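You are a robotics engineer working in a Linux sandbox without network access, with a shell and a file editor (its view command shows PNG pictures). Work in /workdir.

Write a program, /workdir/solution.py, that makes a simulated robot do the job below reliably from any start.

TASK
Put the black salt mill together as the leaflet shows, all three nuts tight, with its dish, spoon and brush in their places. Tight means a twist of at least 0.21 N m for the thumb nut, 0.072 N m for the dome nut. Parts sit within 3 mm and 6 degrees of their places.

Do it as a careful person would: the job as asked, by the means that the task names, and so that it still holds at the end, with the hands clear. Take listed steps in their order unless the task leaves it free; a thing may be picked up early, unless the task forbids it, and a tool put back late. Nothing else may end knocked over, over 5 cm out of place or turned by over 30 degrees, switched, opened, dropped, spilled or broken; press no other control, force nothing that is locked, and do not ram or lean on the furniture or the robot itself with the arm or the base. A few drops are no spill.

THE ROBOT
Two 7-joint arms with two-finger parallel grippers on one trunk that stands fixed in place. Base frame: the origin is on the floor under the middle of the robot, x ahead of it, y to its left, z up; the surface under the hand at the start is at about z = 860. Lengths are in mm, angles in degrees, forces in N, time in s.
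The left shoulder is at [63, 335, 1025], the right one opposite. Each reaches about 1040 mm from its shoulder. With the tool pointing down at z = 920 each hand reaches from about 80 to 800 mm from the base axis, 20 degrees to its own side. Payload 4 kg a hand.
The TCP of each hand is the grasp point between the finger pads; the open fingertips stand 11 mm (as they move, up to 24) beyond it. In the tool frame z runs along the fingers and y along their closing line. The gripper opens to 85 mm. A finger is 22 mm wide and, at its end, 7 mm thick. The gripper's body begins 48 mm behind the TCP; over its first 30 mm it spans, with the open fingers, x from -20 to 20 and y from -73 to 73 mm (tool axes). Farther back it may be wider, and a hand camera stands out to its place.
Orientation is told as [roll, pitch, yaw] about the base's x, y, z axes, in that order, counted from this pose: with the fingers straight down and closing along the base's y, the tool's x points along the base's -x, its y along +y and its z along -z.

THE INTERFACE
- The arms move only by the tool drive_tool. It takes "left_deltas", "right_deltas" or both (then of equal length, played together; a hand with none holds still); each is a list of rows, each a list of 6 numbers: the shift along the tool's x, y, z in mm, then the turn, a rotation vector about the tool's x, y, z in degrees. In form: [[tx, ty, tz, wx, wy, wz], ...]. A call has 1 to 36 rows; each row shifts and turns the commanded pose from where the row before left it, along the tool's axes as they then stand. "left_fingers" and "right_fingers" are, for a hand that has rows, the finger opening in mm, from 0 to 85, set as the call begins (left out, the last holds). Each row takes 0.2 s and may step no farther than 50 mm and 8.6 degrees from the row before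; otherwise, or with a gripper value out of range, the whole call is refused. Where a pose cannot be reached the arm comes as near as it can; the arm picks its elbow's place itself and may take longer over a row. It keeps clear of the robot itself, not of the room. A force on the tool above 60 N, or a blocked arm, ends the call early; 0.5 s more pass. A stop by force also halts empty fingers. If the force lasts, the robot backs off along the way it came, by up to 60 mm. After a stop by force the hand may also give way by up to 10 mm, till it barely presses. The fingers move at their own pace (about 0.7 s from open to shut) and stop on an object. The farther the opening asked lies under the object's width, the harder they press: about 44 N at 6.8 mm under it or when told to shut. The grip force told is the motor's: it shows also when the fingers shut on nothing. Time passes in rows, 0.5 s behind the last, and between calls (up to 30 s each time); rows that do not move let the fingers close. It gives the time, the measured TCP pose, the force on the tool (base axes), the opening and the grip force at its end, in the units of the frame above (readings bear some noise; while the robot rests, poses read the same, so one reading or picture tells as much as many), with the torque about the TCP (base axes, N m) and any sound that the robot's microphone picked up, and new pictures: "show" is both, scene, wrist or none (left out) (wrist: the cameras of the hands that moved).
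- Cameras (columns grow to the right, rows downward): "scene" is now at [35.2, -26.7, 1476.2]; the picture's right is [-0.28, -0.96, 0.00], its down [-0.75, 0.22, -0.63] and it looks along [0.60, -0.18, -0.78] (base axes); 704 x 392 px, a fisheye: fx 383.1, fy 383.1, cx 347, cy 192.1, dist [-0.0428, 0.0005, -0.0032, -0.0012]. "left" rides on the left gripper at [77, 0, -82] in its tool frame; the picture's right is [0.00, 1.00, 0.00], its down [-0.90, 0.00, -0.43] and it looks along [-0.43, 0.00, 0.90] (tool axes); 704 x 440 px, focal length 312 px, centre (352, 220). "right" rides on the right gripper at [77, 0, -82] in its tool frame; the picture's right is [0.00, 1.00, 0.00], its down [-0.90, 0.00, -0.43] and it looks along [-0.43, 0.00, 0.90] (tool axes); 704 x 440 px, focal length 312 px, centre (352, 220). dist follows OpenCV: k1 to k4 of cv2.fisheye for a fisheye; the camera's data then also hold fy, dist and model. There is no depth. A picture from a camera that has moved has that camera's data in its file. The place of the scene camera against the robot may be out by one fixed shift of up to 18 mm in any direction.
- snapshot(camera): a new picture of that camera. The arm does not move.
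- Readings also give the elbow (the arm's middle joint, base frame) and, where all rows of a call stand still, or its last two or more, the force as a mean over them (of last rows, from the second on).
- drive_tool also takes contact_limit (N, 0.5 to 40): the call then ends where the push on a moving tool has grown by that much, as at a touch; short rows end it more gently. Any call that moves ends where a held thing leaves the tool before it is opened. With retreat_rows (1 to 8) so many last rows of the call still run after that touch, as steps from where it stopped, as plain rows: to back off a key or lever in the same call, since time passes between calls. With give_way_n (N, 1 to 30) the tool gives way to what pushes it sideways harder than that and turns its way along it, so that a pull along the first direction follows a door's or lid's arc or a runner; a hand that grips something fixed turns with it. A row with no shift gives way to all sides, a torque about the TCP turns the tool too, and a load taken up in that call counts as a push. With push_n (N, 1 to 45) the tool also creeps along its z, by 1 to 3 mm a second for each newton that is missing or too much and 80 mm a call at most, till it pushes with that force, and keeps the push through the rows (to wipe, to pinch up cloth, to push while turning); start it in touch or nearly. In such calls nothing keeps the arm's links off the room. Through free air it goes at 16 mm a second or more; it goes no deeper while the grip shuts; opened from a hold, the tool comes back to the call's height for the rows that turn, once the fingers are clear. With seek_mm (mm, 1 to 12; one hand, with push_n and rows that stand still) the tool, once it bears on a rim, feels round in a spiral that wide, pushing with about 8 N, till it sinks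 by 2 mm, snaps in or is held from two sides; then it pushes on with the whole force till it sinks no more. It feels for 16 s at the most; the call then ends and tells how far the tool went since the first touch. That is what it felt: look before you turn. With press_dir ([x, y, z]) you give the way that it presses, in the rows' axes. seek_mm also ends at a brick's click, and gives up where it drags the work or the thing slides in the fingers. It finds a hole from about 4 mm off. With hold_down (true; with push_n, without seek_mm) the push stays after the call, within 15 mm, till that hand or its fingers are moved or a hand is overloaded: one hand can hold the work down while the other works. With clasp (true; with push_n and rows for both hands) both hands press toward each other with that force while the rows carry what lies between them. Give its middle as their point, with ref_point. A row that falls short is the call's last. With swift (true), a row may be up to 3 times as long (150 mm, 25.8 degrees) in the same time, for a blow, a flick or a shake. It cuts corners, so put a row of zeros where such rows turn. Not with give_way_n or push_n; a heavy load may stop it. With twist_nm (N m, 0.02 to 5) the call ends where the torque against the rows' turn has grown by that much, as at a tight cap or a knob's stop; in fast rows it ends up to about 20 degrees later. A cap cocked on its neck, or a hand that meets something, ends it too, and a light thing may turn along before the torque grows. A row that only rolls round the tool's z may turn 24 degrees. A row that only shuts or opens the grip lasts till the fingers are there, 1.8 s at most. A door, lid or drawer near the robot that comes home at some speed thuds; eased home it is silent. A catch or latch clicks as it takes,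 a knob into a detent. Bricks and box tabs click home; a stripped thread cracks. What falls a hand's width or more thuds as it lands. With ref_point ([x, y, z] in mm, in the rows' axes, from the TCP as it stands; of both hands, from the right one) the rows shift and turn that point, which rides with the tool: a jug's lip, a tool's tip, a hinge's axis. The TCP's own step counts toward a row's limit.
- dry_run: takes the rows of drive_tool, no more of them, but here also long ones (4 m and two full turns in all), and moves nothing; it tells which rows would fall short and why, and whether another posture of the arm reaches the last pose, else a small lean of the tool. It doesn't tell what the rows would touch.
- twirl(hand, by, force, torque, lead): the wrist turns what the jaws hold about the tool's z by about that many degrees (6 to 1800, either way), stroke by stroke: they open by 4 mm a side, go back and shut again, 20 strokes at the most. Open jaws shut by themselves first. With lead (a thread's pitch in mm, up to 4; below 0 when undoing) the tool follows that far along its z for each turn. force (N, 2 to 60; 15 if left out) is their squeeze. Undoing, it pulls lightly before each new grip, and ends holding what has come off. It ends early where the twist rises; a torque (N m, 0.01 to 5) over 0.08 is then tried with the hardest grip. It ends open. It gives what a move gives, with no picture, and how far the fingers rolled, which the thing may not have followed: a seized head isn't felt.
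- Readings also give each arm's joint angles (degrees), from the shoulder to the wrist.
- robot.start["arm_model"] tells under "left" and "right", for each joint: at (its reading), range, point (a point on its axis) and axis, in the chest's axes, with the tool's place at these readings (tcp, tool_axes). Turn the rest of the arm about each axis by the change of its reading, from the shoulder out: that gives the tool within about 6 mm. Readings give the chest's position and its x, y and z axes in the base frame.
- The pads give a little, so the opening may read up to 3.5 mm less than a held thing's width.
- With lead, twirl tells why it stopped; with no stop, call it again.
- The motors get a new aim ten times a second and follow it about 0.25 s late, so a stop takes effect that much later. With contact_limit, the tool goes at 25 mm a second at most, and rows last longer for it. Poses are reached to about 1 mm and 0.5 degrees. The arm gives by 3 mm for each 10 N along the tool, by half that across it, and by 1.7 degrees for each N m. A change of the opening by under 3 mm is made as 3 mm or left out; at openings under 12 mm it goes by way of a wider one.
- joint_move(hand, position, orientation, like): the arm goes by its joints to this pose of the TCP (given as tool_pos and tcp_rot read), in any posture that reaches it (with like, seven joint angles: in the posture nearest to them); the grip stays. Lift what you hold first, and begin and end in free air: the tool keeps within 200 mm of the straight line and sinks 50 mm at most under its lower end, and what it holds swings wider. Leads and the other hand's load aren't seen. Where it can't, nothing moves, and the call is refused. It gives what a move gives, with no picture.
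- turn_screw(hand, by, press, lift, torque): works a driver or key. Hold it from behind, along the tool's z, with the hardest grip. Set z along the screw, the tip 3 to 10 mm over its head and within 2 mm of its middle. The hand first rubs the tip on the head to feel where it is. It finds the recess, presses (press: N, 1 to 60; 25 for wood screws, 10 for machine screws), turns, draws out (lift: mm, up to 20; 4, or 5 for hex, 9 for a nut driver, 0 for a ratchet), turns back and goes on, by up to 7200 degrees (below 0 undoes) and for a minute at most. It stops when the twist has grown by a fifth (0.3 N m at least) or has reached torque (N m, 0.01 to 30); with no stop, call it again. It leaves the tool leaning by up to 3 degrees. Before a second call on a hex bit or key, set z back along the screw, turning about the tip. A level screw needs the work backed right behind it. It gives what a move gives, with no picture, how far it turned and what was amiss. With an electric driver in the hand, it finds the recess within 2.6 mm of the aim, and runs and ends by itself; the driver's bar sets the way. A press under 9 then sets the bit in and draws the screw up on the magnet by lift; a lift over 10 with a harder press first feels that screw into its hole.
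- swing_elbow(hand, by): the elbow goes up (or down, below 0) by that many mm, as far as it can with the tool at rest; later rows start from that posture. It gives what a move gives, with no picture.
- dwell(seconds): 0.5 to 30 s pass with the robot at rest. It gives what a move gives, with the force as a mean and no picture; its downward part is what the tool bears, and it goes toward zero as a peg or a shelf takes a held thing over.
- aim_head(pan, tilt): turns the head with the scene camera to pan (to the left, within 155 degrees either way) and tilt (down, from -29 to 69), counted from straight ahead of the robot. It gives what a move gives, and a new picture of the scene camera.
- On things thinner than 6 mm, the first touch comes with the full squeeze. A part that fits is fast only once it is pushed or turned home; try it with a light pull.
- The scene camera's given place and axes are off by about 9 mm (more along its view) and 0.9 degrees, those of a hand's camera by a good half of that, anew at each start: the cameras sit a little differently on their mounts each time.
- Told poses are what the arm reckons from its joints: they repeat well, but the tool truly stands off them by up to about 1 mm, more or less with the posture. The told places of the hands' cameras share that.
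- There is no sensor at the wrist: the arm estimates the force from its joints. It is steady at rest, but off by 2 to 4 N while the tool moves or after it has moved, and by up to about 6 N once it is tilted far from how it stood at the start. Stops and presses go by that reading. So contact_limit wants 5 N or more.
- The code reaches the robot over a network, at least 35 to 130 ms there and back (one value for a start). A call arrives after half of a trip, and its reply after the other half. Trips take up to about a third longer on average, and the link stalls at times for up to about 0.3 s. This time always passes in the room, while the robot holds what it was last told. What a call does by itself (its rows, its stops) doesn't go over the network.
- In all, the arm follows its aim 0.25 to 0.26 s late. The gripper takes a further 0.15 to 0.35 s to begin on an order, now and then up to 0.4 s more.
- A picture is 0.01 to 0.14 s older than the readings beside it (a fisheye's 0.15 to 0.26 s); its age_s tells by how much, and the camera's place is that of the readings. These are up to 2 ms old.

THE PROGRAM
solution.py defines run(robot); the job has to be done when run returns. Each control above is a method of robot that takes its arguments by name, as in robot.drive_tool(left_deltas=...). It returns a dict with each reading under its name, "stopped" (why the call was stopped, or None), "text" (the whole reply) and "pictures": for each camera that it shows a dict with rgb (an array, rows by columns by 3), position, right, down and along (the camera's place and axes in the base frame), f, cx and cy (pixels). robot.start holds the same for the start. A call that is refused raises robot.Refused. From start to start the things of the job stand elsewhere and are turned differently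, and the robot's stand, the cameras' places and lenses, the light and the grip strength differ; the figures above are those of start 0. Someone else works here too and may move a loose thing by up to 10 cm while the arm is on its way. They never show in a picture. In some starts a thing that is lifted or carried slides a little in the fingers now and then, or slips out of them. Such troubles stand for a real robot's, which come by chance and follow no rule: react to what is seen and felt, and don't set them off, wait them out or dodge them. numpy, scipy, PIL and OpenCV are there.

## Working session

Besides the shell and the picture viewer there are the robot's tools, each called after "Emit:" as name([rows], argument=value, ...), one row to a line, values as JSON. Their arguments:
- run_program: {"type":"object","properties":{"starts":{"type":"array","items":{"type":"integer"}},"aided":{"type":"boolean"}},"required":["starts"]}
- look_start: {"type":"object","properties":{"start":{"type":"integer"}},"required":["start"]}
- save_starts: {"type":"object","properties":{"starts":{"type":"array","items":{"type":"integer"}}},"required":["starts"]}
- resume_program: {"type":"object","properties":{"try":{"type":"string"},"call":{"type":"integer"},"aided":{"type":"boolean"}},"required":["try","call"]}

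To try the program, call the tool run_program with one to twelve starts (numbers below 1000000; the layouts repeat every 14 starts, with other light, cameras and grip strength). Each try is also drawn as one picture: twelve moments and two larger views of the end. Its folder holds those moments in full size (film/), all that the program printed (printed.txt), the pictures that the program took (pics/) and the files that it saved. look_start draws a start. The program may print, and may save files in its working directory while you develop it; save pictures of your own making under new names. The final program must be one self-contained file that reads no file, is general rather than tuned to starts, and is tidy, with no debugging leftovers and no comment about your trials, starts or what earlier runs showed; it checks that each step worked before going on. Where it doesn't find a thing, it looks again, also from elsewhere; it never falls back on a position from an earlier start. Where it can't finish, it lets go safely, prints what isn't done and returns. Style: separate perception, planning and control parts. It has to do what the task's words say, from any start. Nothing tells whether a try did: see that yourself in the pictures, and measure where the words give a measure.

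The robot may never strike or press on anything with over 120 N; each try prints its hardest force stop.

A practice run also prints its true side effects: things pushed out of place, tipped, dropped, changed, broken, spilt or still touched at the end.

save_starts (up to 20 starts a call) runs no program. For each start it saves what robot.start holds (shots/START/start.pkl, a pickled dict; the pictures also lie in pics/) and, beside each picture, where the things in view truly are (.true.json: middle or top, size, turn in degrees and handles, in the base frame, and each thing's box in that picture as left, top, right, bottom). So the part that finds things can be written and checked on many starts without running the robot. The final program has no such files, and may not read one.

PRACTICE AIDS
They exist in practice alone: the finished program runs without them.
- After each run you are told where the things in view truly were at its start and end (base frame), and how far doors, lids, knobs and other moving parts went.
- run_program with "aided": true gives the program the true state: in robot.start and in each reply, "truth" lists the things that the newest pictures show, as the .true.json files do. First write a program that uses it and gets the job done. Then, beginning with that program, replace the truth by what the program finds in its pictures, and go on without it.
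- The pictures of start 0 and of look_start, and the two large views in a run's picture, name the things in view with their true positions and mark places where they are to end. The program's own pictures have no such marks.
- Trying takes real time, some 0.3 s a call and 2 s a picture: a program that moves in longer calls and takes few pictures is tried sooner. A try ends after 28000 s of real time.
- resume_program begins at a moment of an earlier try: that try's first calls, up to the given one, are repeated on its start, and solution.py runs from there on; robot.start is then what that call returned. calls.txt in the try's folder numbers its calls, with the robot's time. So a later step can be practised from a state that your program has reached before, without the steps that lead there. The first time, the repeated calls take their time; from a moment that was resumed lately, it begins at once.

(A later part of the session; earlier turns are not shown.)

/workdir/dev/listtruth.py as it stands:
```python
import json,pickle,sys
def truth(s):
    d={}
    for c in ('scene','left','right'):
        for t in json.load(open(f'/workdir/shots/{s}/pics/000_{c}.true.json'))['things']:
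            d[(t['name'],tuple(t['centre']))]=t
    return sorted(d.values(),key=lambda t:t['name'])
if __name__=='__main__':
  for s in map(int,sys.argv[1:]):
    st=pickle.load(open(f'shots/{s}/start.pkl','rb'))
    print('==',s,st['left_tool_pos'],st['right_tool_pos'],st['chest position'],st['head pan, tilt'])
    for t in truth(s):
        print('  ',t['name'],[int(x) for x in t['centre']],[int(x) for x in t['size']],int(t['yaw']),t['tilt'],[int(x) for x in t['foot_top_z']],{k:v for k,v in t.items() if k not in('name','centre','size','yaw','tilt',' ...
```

```bash
cd /workdir; python3 dev/listtruth.py 14 1400 | cut -c1-110; python3 - <<'E'
import pickle
for s in list(range(28)):
    st=pickle.load(open(f'shots/{s}/start.pkl','rb'))
    print(s,st['left_tool_pos'],st['left_tcp_rot'],st['right_tool_pos'],st['right_tcp_rot'],st['head pan, tilt'],[ (round(p['f'],1),p['cx'],p['cy']) for p in st['pictures'].values()])
for s in range(14):
    st=pickle.load(open(f'shots/{s}/start.pkl','rb'))
    print(st['left_joint angles'],st['right_joint angles'])
E
```

```text
== 14 [356.2, 121.2, 1176.5] [416.8, -194.7, 1157.9] [-0.2, 0.1, 1024.8] [-16.1, 28.4]
   burr brush [606, 205, 913] [18, 18, 99] -80 0 [864, 963] 
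   burr ring [785, -408, 878] [42, 41, 20] -92 65 [853, 904] 
   burr shaft [726, -453, 913] [29, 29, 95] -80 0 [866, 961] 
   glass hopper [616, -229, 885] [50, 49, 46] 8 90 [851, 918] 
   hopper cover [520, -524, 886] [54, 53, 17] 36 0 [878, 895] 
   iron crank [481, -310, 892] [73, 18, 28] -103 0 [878, 906] 
   mill base [627, -95, 908] [190, 118, 96] -74 0 [860, 956] 
   salt spoon [595, 269, 917] [25, 12, 106] -80 0 [864, 970] 
   small glass dish [588, 97, 895] [58, 58, 35] 85 0 [878, 913] 
   spacer ring [512, -458, 883] [20, 19, 10] 93 0 [878, 888] 
   thumb nut [673, 287, 885] [30, 30, 14] -152 0 [878, 892] 
   thumb nut [550, 307, 872] [30, 30, 14] 10 45 [857, 888] 
   wooden bridge [695, 158, 884] [170, 54, 12] 102 0 [878, 890] 
   wooden grip [684, -375, 894] [24, 24, 33] 74 0 [878, 911] 
   wooden pillar [465, 194, 904] [23, 22, 52] -103 0 [878, 930] 
   wooden pillar [438, 266, 904] [23, 22, 52] 3 0 [878, 930] 
== 1400 [329.6, 553.7, 1149.9] [320.2, -197.5, 1214.1] [-0.0, -0.1, 1024.7] [-11.5, 38.4]
   burr brush [606, 206, 913] [18, 18, 99] -80 0 [864, 963] 
   burr ring [785, -408, 878] [42, 41, 20] -92 65 [853, 904] 
   dome nut [602, -466, 888] [22, 22, 20] 44 0 [878, 897] 
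   glass hopper [616, -228, 885] [50, 49, 46] 8 90 [851, 918] 
   hopper cover [520, -524, 886] [54, 53, 17] 36 0 [878, 895] 
   iron crank [481, -310, 892] [73, 18, 28] -103 0 [878, 906] 
   mill base [627, -94, 908] [190, 118, 96] -74 0 [860, 956] 
   salt spoon [595, 270, 917] [25, 12, 106] -80 0 [864, 970] 
   small glass dish [588, 97, 895] [58, 58, 35] 85 0 [878, 913] 
   spacer ring [512, -457, 883] [20, 19, 10] 93 0 [878, 888] 
   thumb nut [673, 287, 885] [30, 30, 14] -152 0 [878, 892] 
   thumb nut [550, 307, 872] [30, 30, 14] 10 45 [857, 888] 
   wooden bridge [695, 158, 884] [170, 54, 12] 102 0 [878, 890] 
   wooden grip [684, -375, 894] [24, 24, 33] 74 0 [878, 911] 
   wooden pillar [465, 194, 904] [23, 22, 52] -103 0 [878, 930] 
   wooden pillar [438, 266, 904] [23, 22, 52] 3 0 [878, 930] 
0 [365.3, 90.4, 1176.7] [0.0, 0.0, 0.0] [402.5, -221.3, 1113.4] [0.0, 0.0, 0.1] [-16.3, 51.3] [(383.1, 347.0, 192.1), (312.4, 352.0, 220.0), (312.4, 352.0, 220.0)]
1 [408.5, 210.8, 1149.8] [-0.1, 0.0, 0.0] [434.2, -150.3, 1113.0] [0.0, 0.0, 0.0] [-2.7, 42.8] [(383.1, 347.0, 192.1), (312.4, 352.0, 220.0), (312.4, 352.0, 220.0)]
2 [426.0, 173.1, 1113.2] [0.0, 0.0, 0.0] [311.0, -567.6, 1113.2] [0.1, 0.1, -0.1] [-2.7, 43.2] [(383.1, 347.0, 192.1), (312.4, 352.0, 220.0), (312.4, 352.0, 220.0)]
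3 [428.5, 166.8, 1112.5] [-0.2, 0.0, 0.0] [336.6, -169.5, 1177.1] [-0.1, -0.1, -0.2] [-5.3, 41.9] [(383.1, 347.0, 192.1), (312.4, 352.0, 220.0), (312.4, 352.0, 220.0)]
4 [358.3, 287.9, 1212.2] [0.0, 0.0, 0.0] [445.0, -116.2, 1134.3] [0.0, 0.0, 0.0] [8.9, 51.0] [(383.1, 347.0, 192.1), (312.4, 352.0, 220.0), (312.4, 352.0, 220.0)]
5 [350.2, 137.3, 1173.5] [0.0, 0.0, 0.0] [397.3, -231.5, 1113.4] [0.0, 0.0, 0.0] [8.0, 44.1] [(383.1, 347.0, 192.1), (312.4, 352.0, 220.0), (312.4, 352.0, 220.0)]
6 [361.1, 106.4, 1188.7] [0.1, 0.1, 0.0] [414.4, -199.6, 1136.0] [0.0, 0.0, -0.1] [-14.0, 52.3] [(383.1, 347.0, 192.1), (312.4, 352.0, 220.0), (312.4, 352.0, 220.0)]
7 [370.2, 68.3, 1196.6] [0.0, 0.0, 0.0] [400.8, -226.2, 1163.6] [0.0, -0.1, -0.1] [-7.3, 48.8] [(383.1, 347.0, 192.1), (312.4, 352.0, 220.0), (312.4, 352.0, 220.0)]
8 [316.2, 203.9, 1209.4] [0.0, 0.0, 0.0] [444.3, -116.7, 1113.4] [0.1, 0.0, 0.0] [14.7, 49.6] [(383.1, 347.0, 192.1), (312.4, 352.0, 220.0), (312.4, 352.0, 220.0)]
9 [347.2, 144.7, 1189.9] [0.1, 0.0, 0.0] [423.0, -178.9, 1157.6] [0.0, -0.1, 0.0] [-4.9, 52.2] [(383.1, 347.0, 192.1), (312.4, 352.0, 220.0), (312.4, 352.0, 220.0)]
10 [401.3, 222.8, 1141.0] [0.0, 0.0, -0.1] [347.2, -143.6, 1207.6] [0.0, 0.1, 0.0] [2.0, 45.4] [(383.1, 347.0, 192.1), (312.4, 352.0, 220.0), (312.4, 352.0, 220.0)]
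11 [433.4, 153.8, 1113.1] [0.0, 0.0, 0.0] [407.4, -212.9, 1151.2] [0.1, -0.1, 0.0] [-2.8, 49.6] [(383.1, 347.0, 192.1), (312.4, 352.0, 220.0), (312.4, 352.0, 220.0)]
12 [397.3, 232.0, 1159.7] [0.0, -0.1, 0.0] [440.3, -131.7, 1113.4] [0.0, 0.0, 0.0] [27.1, 47.0] [(383.1, 347.0, 192.1), (312.4, 352.0, 220.0), (312.4, 352.0, 220.0)]
13 [296.3, 586.0, 1113.3] [0.0, 0.0, -0.1] [423.9, -178.6, 1112.7] [0.1, 0.0, 0.0] [-11.6, 23.7] [(383.1, 347.0, 192.1), (312.4, 352.0, 220.0), (312.4, 352.0, 220.0)]
14 [356.2, 121.2, 1176.5] [0.0, 0.0, 0.0] [416.8, -194.7, 1157.9] [0.2, 0.2, 0.1] [-16.1, 28.4] [(383.1, 347.0, 192.1), (312.4, 352.0, 220.0), (312.4, 352.0, 220.0)]
15 [402.9, 223.7, 1113.2] [0.0, -0.2, 0.1] [423.5, -178.7, 1150.2] [0.0, 0.0, 0.0] [0.7, 49.5] [(383.1, 347.0, 192.1), (312.4, 352.0, 220.0), (312.4, 352.0, 220.0)]
16 [430.8, 160.9, 1113.2] [0.0, 0.0, 0.0] [429.6, -163.8, 1133.2] [0.1, 0.2, 0.0] [-15.5, 49.4] [(383.1, 347.0, 192.1), (312.4, 352.0, 220.0), (312.4, 352.0, 220.0)]
17 [337.2, 167.7, 1209.4] [0.0, 0.0, 0.0] [438.5, -138.1, 1139.8] [0.1, -0.1, 0.0] [-6.5, 38.9] [(383.1, 347.0, 192.1), (312.4, 352.0, 220.0), (312.4, 352.0, 220.0)]
18 [380.5, 256.6, 1163.6] [0.0, 0.0, 0.0] [451.7, -85.0, 1113.3] [0.0, 0.0, 0.0] [-5.0, 53.6] [(383.1, 347.0, 192.1), (312.4, 352.0, 220.0), (312.4, 352.0, 220.0)]
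19 [359.6, 111.7, 1198.2] [0.0, 0.0, 0.0] [335.1, -171.0, 1208.4] [0.0, 0.1, 0.0] [-3.1, 47.2] [(383.1, 347.0, 192.1), (312.4, 352.0, 220.0), (312.4, 352.0, 220.0)]
20 [358.9, 113.9, 1203.4] [0.0, 0.0, 0.0] [306.0, -578.6, 1176.0] [0.0, 0.0, 0.0] [-12.2, 41.6] [(383.1, 347.0, 192.1), (312.4, 352.0, 220.0), (312.4, 352.0, 220.0)]
21 [450.6, 91.6, 1113.3] [0.0, 0.0, 0.0] [404.2, -221.1, 1175.3] [0.1, 0.0, -0.2] [-11.5, 50.5] [(383.1, 347.0, 192.1), (312.4, 352.0, 220.0), (312.4, 352.0, 220.0)]
22 [315.8, 205.2, 1219.6] [0.0, 0.0, 0.0] [363.7, -97.3, 1199.4] [0.0, 0.0, -0.1] [8.2, 48.6] [(383.1, 347.0, 192.1), (312.4, 352.0, 220.0), (312.4, 352.0, 220.0)]
23 [413.6, 200.1, 1161.4] [0.0, 0.0, 0.0] [426.1, -172.9, 1113.6] [0.1, -0.1, 0.0] [11.9, 40.5] [(383.1, 347.0, 192.1), (312.4, 352.0, 220.0), (312.4, 352.0, 220.0)]
24 [332.8, 175.8, 1195.7] [0.0, -0.1, 0.0] [359.4, -111.5, 1172.6] [0.0, 0.0, -0.1] [-19.2, 40.4] [(383.1, 347.0, 192.1), (312.4, 352.0, 220.0), (312.4, 352.0, 220.0)]
25 [345.4, 148.2, 1186.3] [0.0, 0.0, -0.1] [350.0, -137.8, 1208.4] [0.0, 0.0, 0.0] [-7.7, 49.1] [(383.1, 347.0, 192.1), (312.4, 352.0, 220.0), (312.4, 352.0, 220.0)]
26 [394.0, 236.6, 1170.2] [0.0, 0.0, -0.1] [364.0, -95.6, 1195.6] [0.0, 0.0, 0.0] [18.7, 37.3] [(383.1, 347.0, 192.1), (312.4, 352.0, 220.0), (312.4, 352.0, 220.0)]
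27 [328.9, 182.1, 1198.1] [-0.1, -0.1, -0.1] [425.2, -175.4, 1113.7] [0.0, -0.1, 0.0] [-6.6, 47.7] [(383.1, 347.0, 192.1), (312.4, 352.0, 220.0), (312.4, 352.0, 220.0)]
[33.0, 10.8, -6.5, 70.5, 1.2, 98.7, 140.9] [-36.8, 17.7, -73.3, 86.0, 17.0, 88.8, 144.0]
[-29.0, 16.0, -65.1, 78.1, 14.5, 94.8, 146.1] [-0.5, 17.4, -37.0, 77.1, 10.4, 88.9, 144.6]
[-2.2, 14.2, -33.6, 80.2, 7.8, 87.9, 149.1] [-43.2, 4.4, 0.5, 89.5, 0.0, 86.2, -136.4]
[-6.4, 16.2, -41.3, 79.4, 10.5, 88.2, 145.9] [23.5, 1.3, -6.8, 81.2, 0.3, 97.5, 149.6]
[115.4, -26.0, 66.1, 78.0, 25.4, 111.1, 138.1] [13.5, 19.2, -23.7, 68.6, 7.6, 93.7, 144.4]
[29.1, 5.1, -4.8, 77.8, 0.4, 97.1, 146.2] [-42.6, 20.1, -81.4, 87.2, 19.8, 89.7, 141.7]
[25.0, 9.8, -14.7, 69.9, 2.5, 100.8, 140.9] [-20.9, 14.8, -54.7, 79.2, 12.0, 92.0, 147.5]
[40.1, 13.7, 0.1, 63.0, 0.0, 103.3, 140.1] [-30.5, 12.3, -60.7, 77.4, 10.9, 96.3, 151.5]
[42.1, -3.3, 14.8, 79.6, 0.9, 103.6, 152.9] [10.8, 19.5, -27.3, 72.6, 8.7, 89.9, 143.3]
[29.8, 4.5, -3.2, 75.4, 0.3, 100.1, 147.1] [-5.1, 14.1, -37.7, 72.7, 8.7, 95.9, 149.1]
[-39.3, 24.8, -87.6, 81.2, 24.9, 97.0, 135.3] [30.7, 5.1, -2.2, 71.4, 0.1, 103.5, 147.1]
[-1.2, 17.0, -37.2, 77.5, 10.2, 88.8, 145.1] [-25.9, 13.7, -58.2, 78.1, 11.6, 94.4, 149.4]
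[-0.3, 5.9, -18.7, 79.7, 1.9, 94.6, 161.8] [5.9, 18.5, -31.6, 74.6, 9.6, 89.4, 143.7]
[-49.8, 4.8, -2.5, 89.1, 0.2, 86.1, -132.6] [-16.2, 17.7, -54.1, 80.6, 14.2, 88.8, 143.2]
```

```bash
cd /workdir; cat > dev/base.py <<'E'
import numpy as np, cv2, time, pickle, os, sys
from scipy.spatial.transform import Rotation as Rot
R0=np.diag([-1.,1,-1])
def rpy2R(r): return Rot.from_euler('xyz',r,degrees=True).as_matrix()@R0
def R2rpy(R): return Rot.from_matrix(R@R0).as_euler('xyz',degrees=True)
class Bot:
    def __init__(s,robot):
        s.r=robot; s.st=robot.start
    def pose(s,h): return np.array(s.st[h+'_tool_pos']),rpy2R(s.st[h+'_tcp_rot'])
    def rows(s,p,R,p1,R1,step=45,astep=8):
        rv=Rot.from_matrix(R.T@R1).as_rotvec(degrees=True)
        n=int(max(1,np.ceil(np.linalg.norm(p1-p)/step),np.ceil(np.linalg.norm(rv)/astep)))
        out=[];Rc=R.copy()
        for i in range(n):
            out.append([*map(float,Rc.T@(p1-p)/n),*map(float,rv/n)]); Rc=Rc@Rot.from_rotvec(rv/n,degrees=True).as_matrix()
        return out
    def move(s,h,p1,R1=None,step=45,astep=8,fingers=None,**kw):
        p,R=s.pose(h); R1=R if R1 is None else R1
        rows=s.rows(p,R,np.array(p1,float),R1,step,astep)
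        for i in range(0,len(rows),36):
            a={h+'_deltas':rows[i:i+36]}
            if fingers is not None: a[h+'_fingers']=fingers
            s.st=s.r.drive_tool(**a,**kw)
            if s.st['stopped']: print('STOP',s.st['stopped']); break
        print(h,'->',np.round(p1,1),s.st[h+'_tool_pos'],s.st[h+'_tcp_rot'],s.st[h+'_joint angles'],s.st[h+'_wrist_force'],s.st[h+'_opening'],s.st['clock'])
        return s.st
    def grip(s,h,w,n=5):
        s.st=s.r.drive_tool(**{h+'_deltas':[[0]*6]*n,h+'_fingers':w})
        print(h,'grip',w,s.st[h+'_opening'],s.st[h+'_finger_force'],s.st[h+'_wrist_force'],s.st[h+'_tool_pos'],s.st['clock'])
    def snap(s,c):
        return s.r.snapshot(camera=c)
E
cat > dev/p1.py <<'E'
def run(robot):
    b=Bot(robot)
    print(os.getcwd(), os.listdir('.'), [m for m in dir(robot) if not m.startswith('_')], os.cpu_count())
    print(robot.start.get('truth'))
    b.move('right',[400,-450,1150])
    r=b.move('left',[620,20,1130],rpy2R([0,-40,0]))
    print(r['text'])
    r=b.snap('left'); print(r.keys()); print(r['text'])
    for y in (110,20,-70):
        for z,x in ((1160,830),(1080,800),(1020,770)):
            b.move('left',[x,y,z],rpy2R([0,-40,0]))
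            b.snap('left')
E
python3 - <<'E'
import pickle,numpy as np,cv2
st=pickle.load(open('/workdir/shots/1/start.pkl','rb'))
p=st['pictures']['scene']
def ray(u,v):
    K=np.array([[p['f'],0,p['cx']],[0,p['fy'],p['cy']],[0,0,1]])
    x,y=cv2.fisheye.undistortPoints(np.array([[[u,v]]],float),K,p['dist'])[0,0]
    return x*p['right']+y*p['down']+p['along']
for uv in [(240,181),(408,175)]:
    d=ray(*uv); print(p['position']+d*(860-p['position'][2])/d[2])
for uv,y in [((237,57),200),((408,55),-200)]:
    d=ray(*uv); 
    for z in (1100,1130,1160,1190): print(p['position']+d*(z-p['position'][2])/d[2])
E
```

```text
[784.6797784  236.67517346 860.        ]
[ 786.76037689 -197.10227271  860.        ]
[1037.44437209  254.50376268 1100.        ]
[ 961.65472452  234.59807902 1130.        ]
[ 885.86507696  214.69239536 1160.        ]
[ 810.07542939  194.78671169 1190.        ]
[1007.93506713 -215.55408599 1100.        ]
[ 934.40898169 -199.4031717  1130.        ]
[ 860.88289626 -183.2522574  1160.        ]
[ 787.35681082 -167.10134311 1190.        ]
```

```bash
cd /workdir; cat > dev/p1.py <<'E'
def run(robot):
    b=Bot(robot)
    print(os.getcwd(), os.listdir('.'), [m for m in dir(robot) if not m.startswith('_')], os.cpu_count())
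    print(robot.start.get('truth')[:2])
    b.move('right',[400,-450,1150])
    r=b.move('left',[620,20,1130],rpy2R([0,-40,0]))
    print(r['text'])
    r=b.snap('left'); print(r.keys()); print(r['text'])
    for z,x,ys in ((1170,810,(130,20,-90)),(1080,785,(-90,20,130)),(1000,765,(110,20,-90))):
        for y in ys:
            b.move('left',[x,y,z],rpy2R([0,-40 if z>1010 else -30,0]))
            b.snap('left')
    b.move('left',[700,0,1150])
E
cat dev/base.py dev/p1.py > solution.py
```

```text
(no output)
```

Emit:
run_program(starts=[1], aided=true)

```text
start 1: the program ran to its end; ended at 21 s after 22 calls; force stops 0; side effects: none; picture: runs/003_start1/film.png
truly, at the start (base frame, mm): mill base middle [615.0, -24.0, 908.0], turned 104.0 degrees; small glass dish middle [439.0, 132.0, 895.0], turned -29.0 degrees; wooden pillar middle [566.0, 399.0, 871.0], turned -180.0 degrees; wooden pillar middle [528.0, 219.0, 904.0], turned 25.0 degrees; wooden bridge middle [696.0, 226.0, 884.0], turned -95.0 degrees; burr ring middle [673.0, -406.0, 878.0], turned -123.0 degrees; glass hopper middle [591.0, -282.0, 901.0], turned -88.0 degrees; hopper cover middle [443.0, -176.0, 886.0], turned -19.0 degrees; spacer ring middle [588.0, -225.0, 883.0], turned 147.0 degrees; iron crank middle [520.0, -250.0, 892.0], turned -79.0 degrees; wooden grip middle [660.0, -262.0, 894.0], turned -43.0 degrees; salt spoon middle [627.0, 318.0, 917.0], turned -95.0 degrees; burr brush middle [621.0, 253.0, 913.0], turned -95.0 degrees; thumb nut middle [436.0, 338.0, 875.0], turned 81.0 degrees; thumb nut middle [575.0, 204.0, 885.0], turned 82.0 degrees; dome nut middle [570.0, -367.0, 888.0], turned 174.0 degrees
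truly, at the end (base frame, mm): mill base middle [615.0, -24.0, 908.0], turned 104.0 degrees; small glass dish middle [439.0, 132.0, 895.0], turned -29.0 degrees; wooden pillar middle [566.0, 399.0, 871.0], turned -180.0 degrees; wooden pillar middle [528.0, 219.0, 904.0], turned 25.0 degrees; wooden bridge middle [696.0, 226.0, 884.0], turned -95.0 degrees; burr ring middle [673.0, -406.0, 878.0], turned -123.0 degrees; burr shaft middle [685.0, -340.0, 913.0], turned -88.0 degrees; glass hopper middle [591.0, -282.0, 901.0], turned -88.0 degrees; hopper cover middle [443.0, -176.0, 886.0], turned -19.0 degrees; spacer ring middle [588.0, -225.0, 883.0], turned 147.0 degrees; iron crank middle [520.0, -250.0, 892.0], turned -79.0 degrees; wooden grip middle [660.0, -262.0, 894.0], turned -43.0 degrees; salt spoon middle [627.0, 318.0, 917.0], turned -95.0 degrees; burr brush middle [621.0, 253.0, 913.0], turned -95.0 degrees; thumb nut middle [436.0, 338.0, 875.0], turned 81.0 degrees; thumb nut middle [575.0, 204.0, 885.0], turned 82.0 degrees
ght -> [ 400 -450 1150] [400.2, -450.1, 1150.3] [0.2, -0.2, 0.0] [-75.0, 22.4, -83.1, 79.1, 22.2, 97.3, 175.5] [0.1, 1.5, -0.7] 85.2 2.4
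left -> [ 620   20 1130] [620.2, 18.6, 1130.3] [0.1, -40.1, 0.1] [13.7, 30.0, -46.9, 73.7, 58.4, 66.6, 111.9] [4.8, -2.4, -0.9] 85.2 4.6
clock: 4.6
left_tool_pos: [620.2, 18.6, 1130.3]
left_tcp_rot: [0.1, -40.1, 0.1]
left_wrist_force: [4.8, -2.4, -0.9]
left_wrist_torque: [0.29, 0.51, 0.42]
left_opening: 85.2
left_finger_force: 0.1
left_joint angles: [13.7, 30.0, -46.9, 73.7, 58.4, 66.6, 111.9]
left_elbow: [262.1, 288.2, 1392.0]
right_tool_pos: [400.0, -449.8, 1150.5]
right_tcp_rot: [0.0, 0.0, 0.0]
right_wrist_force: [-0.3, 1.3, 0.0]
right_wrist_torque: [-0.11, -0.01, 0.12]
right_opening: 85.2
right_finger_force: 0.0
right_joint angles: [-74.6, 22.2, -82.7, 79.0, 22.2, 97.4, 175.5]
right_elbow: [90.0, -480.9, 1417.0]
left joints allow a turn about the tool's z of: [70.0, -360.0]
chest position: [-0.0, -0.1, 1024.9]
chest axes: [[1.0, -0.0001, 0.0], [0.0001, 1.0, 0.0], [0.0, 0.0, 1.0]]
head pan, tilt: [-2.7, 42.8]
dict_keys(['stopped', 'text', 'taken', 'truth', 'pictures'])
taken
left -> [ 810  130 1170] [809.9, 129.5, 1168.4] [-0.1, -39.7, -0.3] [6.9, 47.0, -48.0, 34.8, 55.7, 72.5, 146.9] [4.7, -2.7, 0.4] 85.2 6.2
left -> [ 810   20 1170] [808.8, 22.2, 1169.9] [-0.2, -40.4, 0.3] [28.8, 58.8, -41.1, 2.0, 59.5, 83.7, 153.6] [4.8, 0.0, 1.4] 85.2 7.7
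left -> [ 810  -90 1170] [809.0, 22.5, 1170.1] [-0.3, -40.4, 0.3] [28.8, 58.7, -41.1, 2.1, 59.5, 83.7, 153.6] [4.8, 0.1, 1.4] 85.2 8.5
left -> [ 785  -90 1080] [785.3, -90.8, 1079.4] [0.0, -40.1, -0.1] [37.0, 65.0, -36.4, 6.3, 60.3, 78.6, 141.1] [4.8, 1.3, 0.2] 85.2 10.1
left -> [ 785   20 1080] [785.4, 19.0, 1079.2] [0.1, -40.1, -0.1] [17.1, 49.7, -40.4, 45.3, 59.7, 64.8, 129.3] [3.8, -0.3, 2.0] 85.2 12.4
left -> [ 785  130 1080] [784.4, 131.0, 1081.0] [0.1, -40.2, -0.1] [1.7, 42.5, -42.7, 60.8, 56.1, 55.8, 132.1] [5.8, 0.9, -0.6] 85.2 13.7
left -> [ 765  110 1000] [765.1, 109.6, 1000.5] [0.1, -29.7, 0.1] [4.0, 49.4, -44.0, 57.6, 53.5, 61.8, 133.1] [3.7, -0.2, 2.5] 85.2 15.5
left -> [ 765   20 1000] [765.2, 21.6, 1000.7] [-0.2, -30.0, 0.1] [15.7, 54.2, -41.3, 45.9, 54.3, 67.2, 131.2] [5.0, -0.3, -1.1] 85.2 17.2
left -> [ 765  -90 1000] [765.1, -89.2, 999.1] [-0.1, -30.0, 0.1] [35.1, 68.5, -37.3, 8.3, 54.7, 81.6, 140.8] [3.3, 0.7, 1.3] 85.2 18.7
left -> [ 700    0 1150] [699.0, -2.8, 1150.3] [-0.2, -30.0, 0.0] [23.6, 46.6, -43.4, 31.3, 52.6, 86.4, 137.0] [4.2, 0.5, 1.2] 85.2 21.1
```

```bash
cd /workdir; ls runs runs/003_start1 runs/003_start1/*/; head -c 1500 runs/003_start1/printed.txt; head -8 runs/003_start1/calls.txt | cut -c1-300
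```

```text
runs:
003_start1

runs/003_start1:
calls.txt
film
film.png
pics
printed.txt
solution.py

runs/003_start1/film/:
00_0s.png
01_0s.png
02_6s.png
03_6s.png
04_6s.png
05_12s.png
06_12s.png
07_19s.png
08_19s.png
09_19s.png
10_21s.png
11_21s.png

runs/003_start1/pics/:
000_left.json
000_left.png
000_right.json
000_right.png
000_scene.json
000_scene.png
003_left.json
003_left.png
006_left.json
006_left.png
008_left.json
008_left.png
010_left.json
010_left.png
012_left.json
012_left.png
015_left.json
015_left.png
017_left.json
017_left.png
019_left.json
019_left.png
021_left.json
021_left.png
024_left.json
024_left.png
/workdir/runs/003_start1 ['.link', 'solution.py', 'printed.txt', 'pics'] ['Refused', 'start'] 2
[{'name': 'mill base', 'centre': [615.0, -24.0, 908.0], 'size': [190.0, 118.0, 96.0], 'yaw': 104.0, 'tilt': 0, 'foot_top_z': [860.0, 956.0]}, {'name': 'small glass dish', 'centre': [439.0, 132.0, 895.0], 'size': [58.0, 58.0, 35.0], 'yaw': -29.0, 'tilt': 0, 'foot_top_z': [878.0, 913.0]}]
right -> [ 400 -450 1150] [400.2, -450.1, 1150.3] [0.2, -0.2, 0.0] [-75.0, 22.4, -83.1, 79.1, 22.2, 97.3, 175.5] [0.1, 1.5, -0.7] 85.2 2.4
left -> [ 620   20 1130] [620.2, 18.6, 1130.3] [0.1, -40.1, 0.1] [13.7, 30.0, -46.9, 73.7, 58.4, 66.6, 111.9] [4.8, -2.4, -0.9] 85.2 4.6
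clock: 4.6
left_tool_pos: [620.2, 18.6, 1130.3]
left_tcp_rot: [0.1, -40.1, 0.1]
left_wrist_force: [4.8, -2.4, -0.9]
left_wrist_torque: [0.29, 0.51, 0.42]
left_opening: 85.2
left_finger_force: 0.1
left_joint angles: [13.7, 30.0, -46.9, 73.7, 58.4, 66.6, 111.9]
left_elbow: [262.1, 288.2, 1392.0]
right_tool_pos: [400.0, -449.8, 1150.5]
right_tcp_rot: [0.0, 0.0, 0.0]
right_wrist_force: [-0.3, 1.3, 0.0]
right_wrist_torque: [-0.11, -0.01, 0.12]
right_opening: 85.2
right_finger_force: 0.0
right_joint angles: [-74.6, 22.2, -82.7, 79.0, 22.2, 97.4, 175.5]
right_elbow: [90.0, -480.9, 1417.0]
left joints allow a turn about the tool's z of: [70.0, -360.0]
chest position: [-0.0, -0.1, 1024.9]
chest axes: [[1.0, -0.0001, 0.0], [0.0001, 1.0, 0.0], [0.0, 0.0, 1.0]]
head pan, tilt: [-2.7, 42.8]
dict_keys(['stopped', 'text', 'taken', 'truth', 'pi1 2.4 s drive_tool
2 4.6 s drive_tool
3 4.7 s snapshot
4 6.2 s drive_tool
5 6.3 s snapshot
6 7.7 s drive_tool
7 7.8 s snapshot
8 8.5 s drive_tool
```

View /workdir/runs/003_start1/film.png

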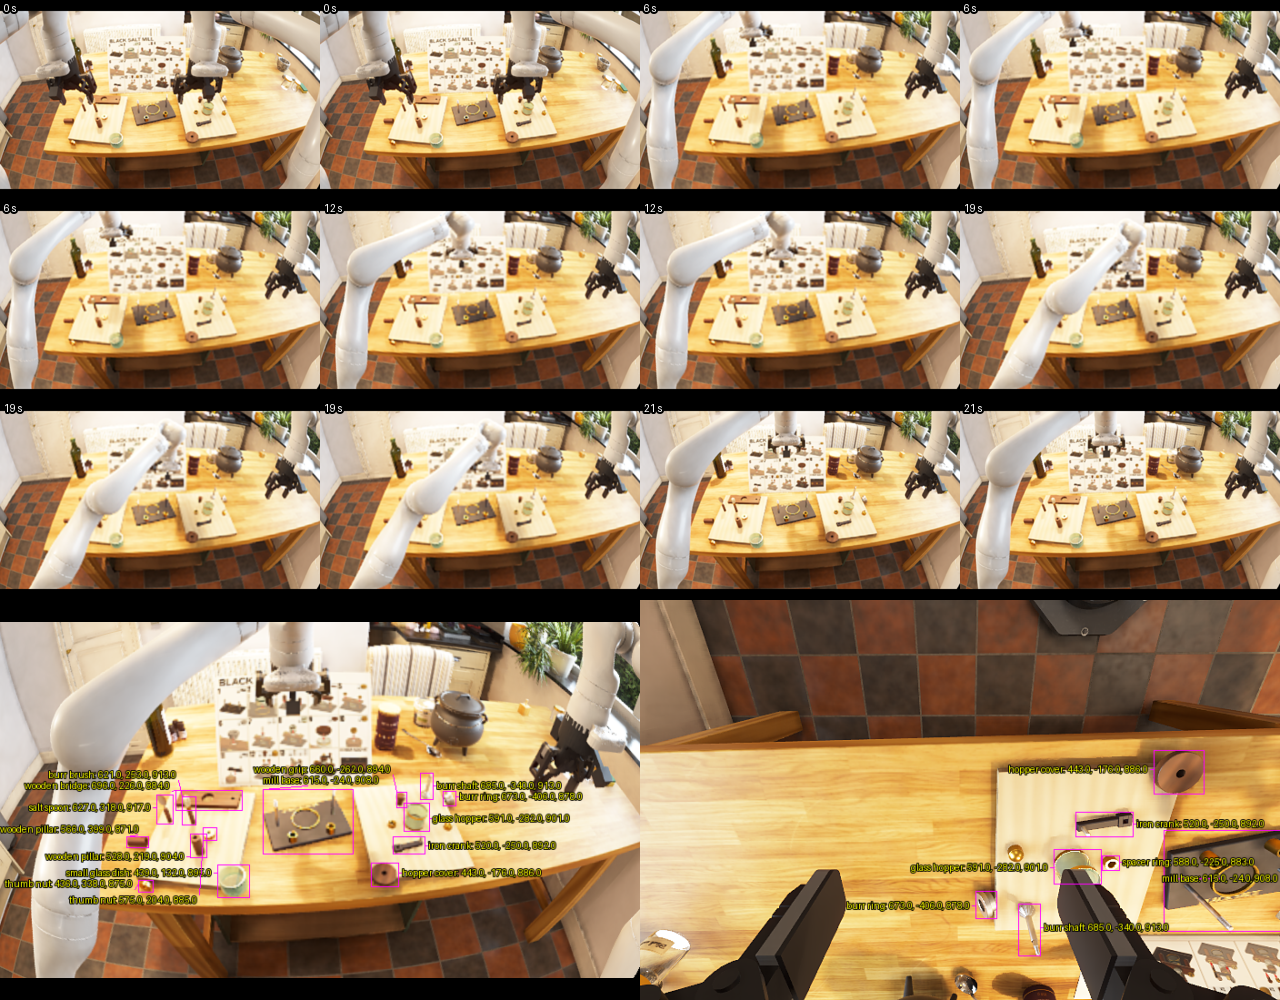

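```bash
cd /workdir; cat > dev/mont.py <<'E'
import cv2,numpy as np,sys
# usage: mont.py cols scale rot files...
cols=int(sys.argv[1]); sc=float(sys.argv[2]); rot=int(sys.argv[3])
ims=[]
for f in sys.argv[4:]:
    im=cv2.imread(f)
    if rot and 'scene' not in f and 'film' not in f: im=im[::-1,::-1]
    im=cv2.resize(im,None,fx=sc,fy=sc,interpolation=cv2.INTER_CUBIC if sc>1 else cv2.INTER_AREA)
    cv2.putText(im,f.split('/')[-1][:-4],(3,12),0,0.45,(0,255,255),1)
    ims.append(im)
H=max(i.shape[0] for i in ims);W=max(i.shape[1] for i in ims)
rows=-(-len(ims)//cols)
out=np.zeros((rows*H,cols*W,3),np.uint8)
for k,im in enumerate(ims): out[k//cols*H:k//cols*H+im.shape[0],k%cols*W:k%cols*W+im.shape[1]]=im
cv2.imwrite('/workdir/dev/m.png',out)
E
cd runs/003_start1/pics; python3 /workdir/dev/mont.py 2 1 1 003_left.png 006_left.png 017_left.png 012_left.png 019_left.png 024_left.png
```

```text
(no output)
```

View /workdir/dev/m.png

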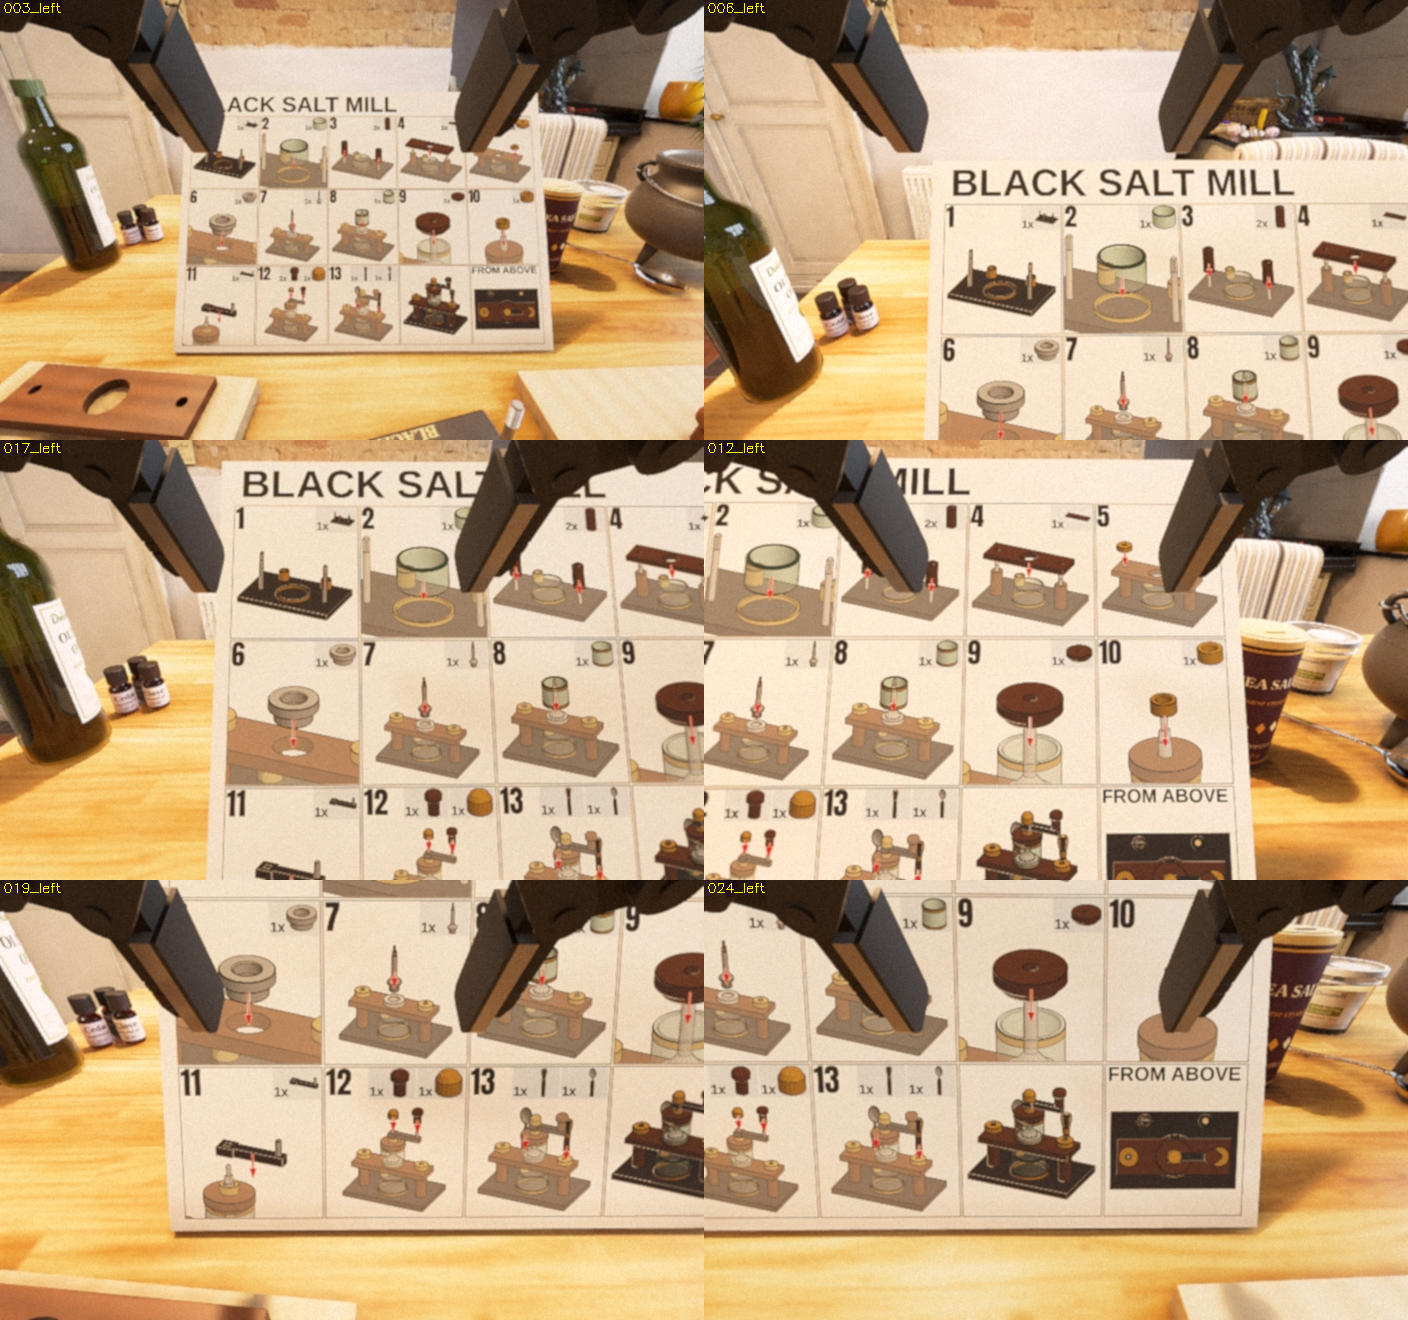

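```bash
cd /workdir; cat > dev/tri.py <<'E'
import json,numpy as np
def cam(f):
    c=json.load(open(f)); return {k:np.array(v) if isinstance(v,list) else v for k,v in c.items()}
def ray(c,u,v,rot=True):
    if rot: u,v=703-u,439-v
    d=(u-c['cx'])/c['f']*c['right']+(v-c['cy'])/c['f']*c['down']+c['along']; return c['position'],d/np.linalg.norm(d)
def tri(rs):
    A=sum(np.eye(3)-np.outer(d,d) for o,d in rs); b=sum((np.eye(3)-np.outer(d,d))@o for o,d in rs); return np.linalg.solve(A,b)
E
cd dev; python3 - <<'E'
from tri import *
P='/workdir/runs/003_start1/pics/'
c=lambda n:cam(P+n+'_left.json')
print(tri([ray(c('003'),175,353),ray(c('019'),171,351)]))
print(tri([ray(c('003'),553,350),ray(c('024'),553,347)]))
print(tri([ray(c('003'),264,122),ray(c('006'),365,215),ray(c('017'),368,79)]))
print(tri([ray(c('003'),402,195),ray(c('012'),266,215),ray(c('024'),263,34)]))
E
cat /workdir/runs/003_start1/pics/003_left.json
```

```text
[767.94011832 219.41242712 858.97649008]
[ 765.91156312 -206.22283424  867.01286113]
[ 891.57303185  120.45154328 1094.9460659 ]
[ 849.45845618  -40.50538248 1017.60930238]
{"position": [508.8, 17.9, 1143.4], "right": [-0.0046, 1.0, 0.0025], "down": [0.413, -0.0004, 0.9107], "along": [0.9107, 0.0052, -0.413], "f": 312.4, "cx": 352.0, "cy": 220.0, "age_s": 0.078}
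```

```bash
cd /workdir; cat > dev/p2.py <<'E'
CAM=np.array([77.,0,-82])
def run(robot):
    b=Bot(robot)
    t0=time.time()
    b.move('right',[400,-450,1150])
    def look(h,target,yaw,pitch,dist,ang=15):
        R=rpy2R([0,pitch,yaw]); d=R@np.array([-np.sin(np.radians(ang)),0,np.cos(np.radians(ang))])
        p=np.array(target)-d*dist-R@CAM
        cur=b.pose(h)[0]
        if p[2]<1000 or cur[2]<1000:
            b.move(h,[cur[0],cur[1],max(cur[2],1020)])
            b.move(h,[p[0],p[1],max(p[2],1020)],R)
        b.move(h,p,R); b.snap(h)
    for y,z in ((-160,915),(-70,915),(10,915),(90,915),(170,915),(50,990),(-160,1060)):
        look('left' if y>-100 else 'right',[767+(z-860)*.53,y,z],0,-34,140,25) if y>-100 else None
    look('left',[615,-24,875],0,20,190,20)
    look('left',[615,-24,890],0,-40,200,20)
    look('left',[624,285,917],0,-40,170,15)
    look('left',[439,132,895],0,-25,140,10)
    look('left',[436,338,875],0,10,130,10)
    look('left',[566,399,871],0,10,130,10)
    b.move('left',[400,450,1150],rpy2R([0,0,0]))
    look('right',[767+55*.53,-160,915],0,-34,140,25)
    look('right',[767+200*.53,-160,1060],0,-34,140,25)
    look('right',[685,-360,905],0,-35,180,10)
    look('right',[591,-270,900],0,-35,150,10)
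    look('right',[520,-250,892],0,-10,130,10)
    look('right',[443,-176,886],0,-25,130,10)
    look('right',[570,-367,886],0,-25,130,5)
    print('real',time.time()-t0)
E
cat dev/base.py dev/p2.py > solution.py
```

```text
(no output)
```

Emit:
run_program(starts=[15], aided=true)

```text
start 15: the program ran to its end; ended at 80 s after 72 calls; force stops 0; side effects: none; picture: runs/004_start15/film.png
truly, at the start (base frame, mm): mill base middle [615.0, -24.0, 908.0], turned 104.0 degrees; small glass dish middle [439.0, 132.0, 895.0], turned -29.0 degrees; wooden pillar middle [566.0, 399.0, 871.0], turned -180.0 degrees; wooden pillar middle [528.0, 219.0, 904.0], turned 25.0 degrees; wooden bridge middle [696.0, 226.0, 884.0], turned -95.0 degrees; burr ring middle [673.0, -406.0, 878.0], turned -123.0 degrees; burr shaft middle [685.0, -340.0, 913.0], turned -88.0 degrees; glass hopper middle [591.0, -282.0, 901.0], turned -88.0 degrees; hopper cover middle [443.0, -176.0, 886.0], turned -19.0 degrees; spacer ring middle [588.0, -225.0, 883.0], turned 147.0 degrees; iron crank middle [520.0, -250.0, 892.0], turned -79.0 degrees; wooden grip middle [660.0, -262.0, 894.0], turned -43.0 degrees; salt spoon middle [627.0, 318.0, 917.0], turned -95.0 degrees; burr brush middle [621.0, 253.0, 913.0], turned -95.0 degrees; thumb nut middle [436.0, 338.0, 875.0], turned 81.0 degrees; thumb nut middle [575.0, 204.0, 885.0], turned 82.0 degrees
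truly, at the end (base frame, mm): mill base middle [615.0, -24.0, 908.0], turned 104.0 degrees; small glass dish middle [439.0, 132.0, 895.0], turned -29.0 degrees; wooden pillar middle [566.0, 399.0, 871.0], turned -180.0 degrees; wooden pillar middle [528.0, 219.0, 904.0], turned 25.0 degrees; wooden bridge middle [696.0, 226.0, 884.0], turned -95.0 degrees; burr ring middle [673.0, -406.0, 878.0], turned -123.0 degrees; burr shaft middle [685.0, -340.0, 913.0], turned -88.0 degrees; glass hopper middle [591.0, -282.0, 901.0], turned -88.0 degrees; hopper cover middle [443.0, -176.0, 886.0], turned -19.0 degrees; spacer ring middle [588.0, -225.0, 883.0], turned 147.0 degrees; iron crank middle [520.0, -250.0, 892.0], turned -79.0 degrees; wooden grip middle [660.0, -262.0, 894.0], turned -43.0 degrees; salt spoon middle [627.0, 319.0, 917.0], turned -94.0 degrees; burr brush middle [621.0, 253.0, 913.0], turned -95.0 degrees; thumb nut middle [436.0, 338.0, 875.0], turned 81.0 degrees; thumb nut middle [575.0, 204.0, 885.0], turned 82.0 degrees
] [786.3, -160.5, 962.7] [0.0, -34.6, 0.3] [-5.5, 51.8, -50.0, 68.2, 66.5, 52.3, 126.0] [-0.8, -2.0, 1.4] 85.2 56.0
right -> [ 786.3 -160.5 1020. ] [786.6, -159.8, 1020.2] [0.1, -34.4, 0.3] [-5.4, 49.8, -53.8, 61.7, 62.9, 59.5, 132.3] [0.9, -3.9, 1.0] 85.2 57.1
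right -> [ 862.7 -160.  1107.2] [862.4, -161.3, 1107.1] [-0.2, -34.0, 0.2] [13.6, 62.1, -52.3, 4.6, 60.4, 82.4, 164.1] [0.8, -3.1, 0.7] 85.2 59.0
right -> [ 862.7 -160.  1107.2] [862.5, -159.8, 1107.1] [-0.2, -34.1, 0.2] [14.1, 62.4, -52.1, 3.6, 60.5, 82.6, 164.4] [0.8, -2.5, 2.2] 85.2 59.8
right -> [ 667.8 -360.  1009.3] [668.4, -357.1, 1010.3] [0.4, -35.0, -0.7] [-42.8, 36.0, -63.0, 95.7, 58.4, 40.7, 136.8] [-0.4, -2.2, 0.6] 85.2 63.5
right -> [ 668.4 -357.1 1020. ] [667.8, -358.9, 1018.4] [0.3, -35.0, -0.7] [-43.5, 35.6, -64.0, 94.9, 57.2, 41.8, 138.1] [-0.4, -1.8, 2.3] 85.2 65.1
right -> [ 595. -270. 1020.] [593.5, -269.7, 1020.2] [-0.4, -35.3, 0.4] [-37.2, 24.4, -63.8, 107.2, 57.3, 38.7, 123.1] [0.4, -2.5, 1.1] 85.2 66.3
right -> [ 595.  -270.   983.1] [596.0, -269.7, 983.6] [0.4, -34.7, 0.0] [-33.2, 26.8, -58.1, 110.3, 63.6, 34.3, 116.6] [0.7, -0.9, 2.5] 85.2 67.1
right -> [ 596.  -269.7 1020. ] [595.1, -269.3, 1020.0] [0.4, -34.7, 0.1] [-37.4, 24.9, -63.8, 106.4, 56.0, 38.9, 124.5] [2.7, -3.5, 0.8] 85.2 68.0
right -> [ 565.6 -250.  1020. ] [565.5, -250.1, 1019.3] [-0.3, -10.1, 0.0] [-27.1, 36.3, -65.6, 83.3, 39.9, 73.8, 139.4] [-0.3, -3.0, 1.4] 85.2 69.4
right -> [ 565.6 -250.   946.8] [565.8, -249.7, 946.5] [0.1, -9.7, -0.2] [-26.5, 41.0, -63.0, 91.2, 45.2, 64.8, 134.0] [0.0, 0.4, 1.7] 85.2 70.6
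right -> [ 565.8 -249.7 1020. ] [566.1, -250.3, 1020.6] [0.2, -10.0, -0.2] [-27.6, 36.7, -66.5, 83.0, 40.0, 74.2, 139.3] [0.8, -2.2, 0.2] 85.2 71.7
right -> [ 472.9 -176.  1020. ] [472.6, -175.3, 1020.0] [-0.1, -25.0, -0.2] [-28.7, 17.0, -71.0, 109.8, 42.1, 51.3, 117.8] [0.5, -1.8, 2.0] 85.2 73.0
right -> [ 472.9 -176.   950.7] [472.5, -175.9, 949.5] [-0.1, -24.9, 0.2] [-18.5, 22.0, -60.5, 118.1, 54.7, 42.5, 104.3] [0.3, -1.9, 1.4] 85.2 74.0
right -> [ 472.5 -175.9 1020. ] [472.4, -175.8, 1021.5] [0.0, -25.0, 0.2] [-30.0, 17.2, -72.2, 109.7, 41.9, 51.4, 118.6] [0.9, -1.9, 0.1] 85.2 75.1
right -> [ 609.4 -367.  1020. ] [610.1, -367.3, 1019.3] [0.0, -24.9, 0.2] [-47.9, 34.4, -69.1, 93.4, 46.5, 53.6, 147.8] [-1.0, -2.1, 0.2] 85.2 77.7
right -> [ 609.4 -367.   956.8] [609.5, -367.9, 957.1] [0.0, -24.8, -0.3] [-44.7, 37.0, -62.6, 100.1, 52.8, 45.0, 140.9] [0.8, -0.6, 0.8] 85.2 79.4
real 51.82997155189514
```

```bash
cd /workdir; ls runs/*15/pics/*.png | xargs -n1 basename | tr '\n' ' '
```

```text
000_left.png 000_right.png 000_scene.png 006_left.png 011_left.png 015_left.png 020_left.png 025_left.png 029_left.png 034_left.png 038_left.png 043_left.png 048_left.png 053_left.png 059_right.png 063_right.png 066_right.png 070_right.png 075_right.png 079_right.png 084_right.png 
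```

```bash
cd /workdir/runs/004_start15/pics; python3 - <<'E'
import cv2,numpy as np
ims=[cv2.imread(f)[::-1,::-1][120:320,190:510] for f in ['025_left.png','015_left.png','011_left.png','059_right.png']]
ims=[cv2.imread(f)[::-1,::-1][120:320,190:510] for f in ['020_left.png','011_left.png','006_left.png','059_right.png','025_left.png','063_right.png']]
ims=[cv2.resize(i,None,fx=2.4,fy=2.4,interpolation=cv2.INTER_CUBIC) for i in ims]
cv2.imwrite('/workdir/dev/m2.png',np.vstack([np.hstack(ims[i:i+2]) for i in (0,2,4)]))
E
python3 /workdir/dev/mont.py 2 1.1 1 029_left.png 034_left.png 038_left.png 043_left.png 048_left.png 053_left.png
```

```text
(no output)
```

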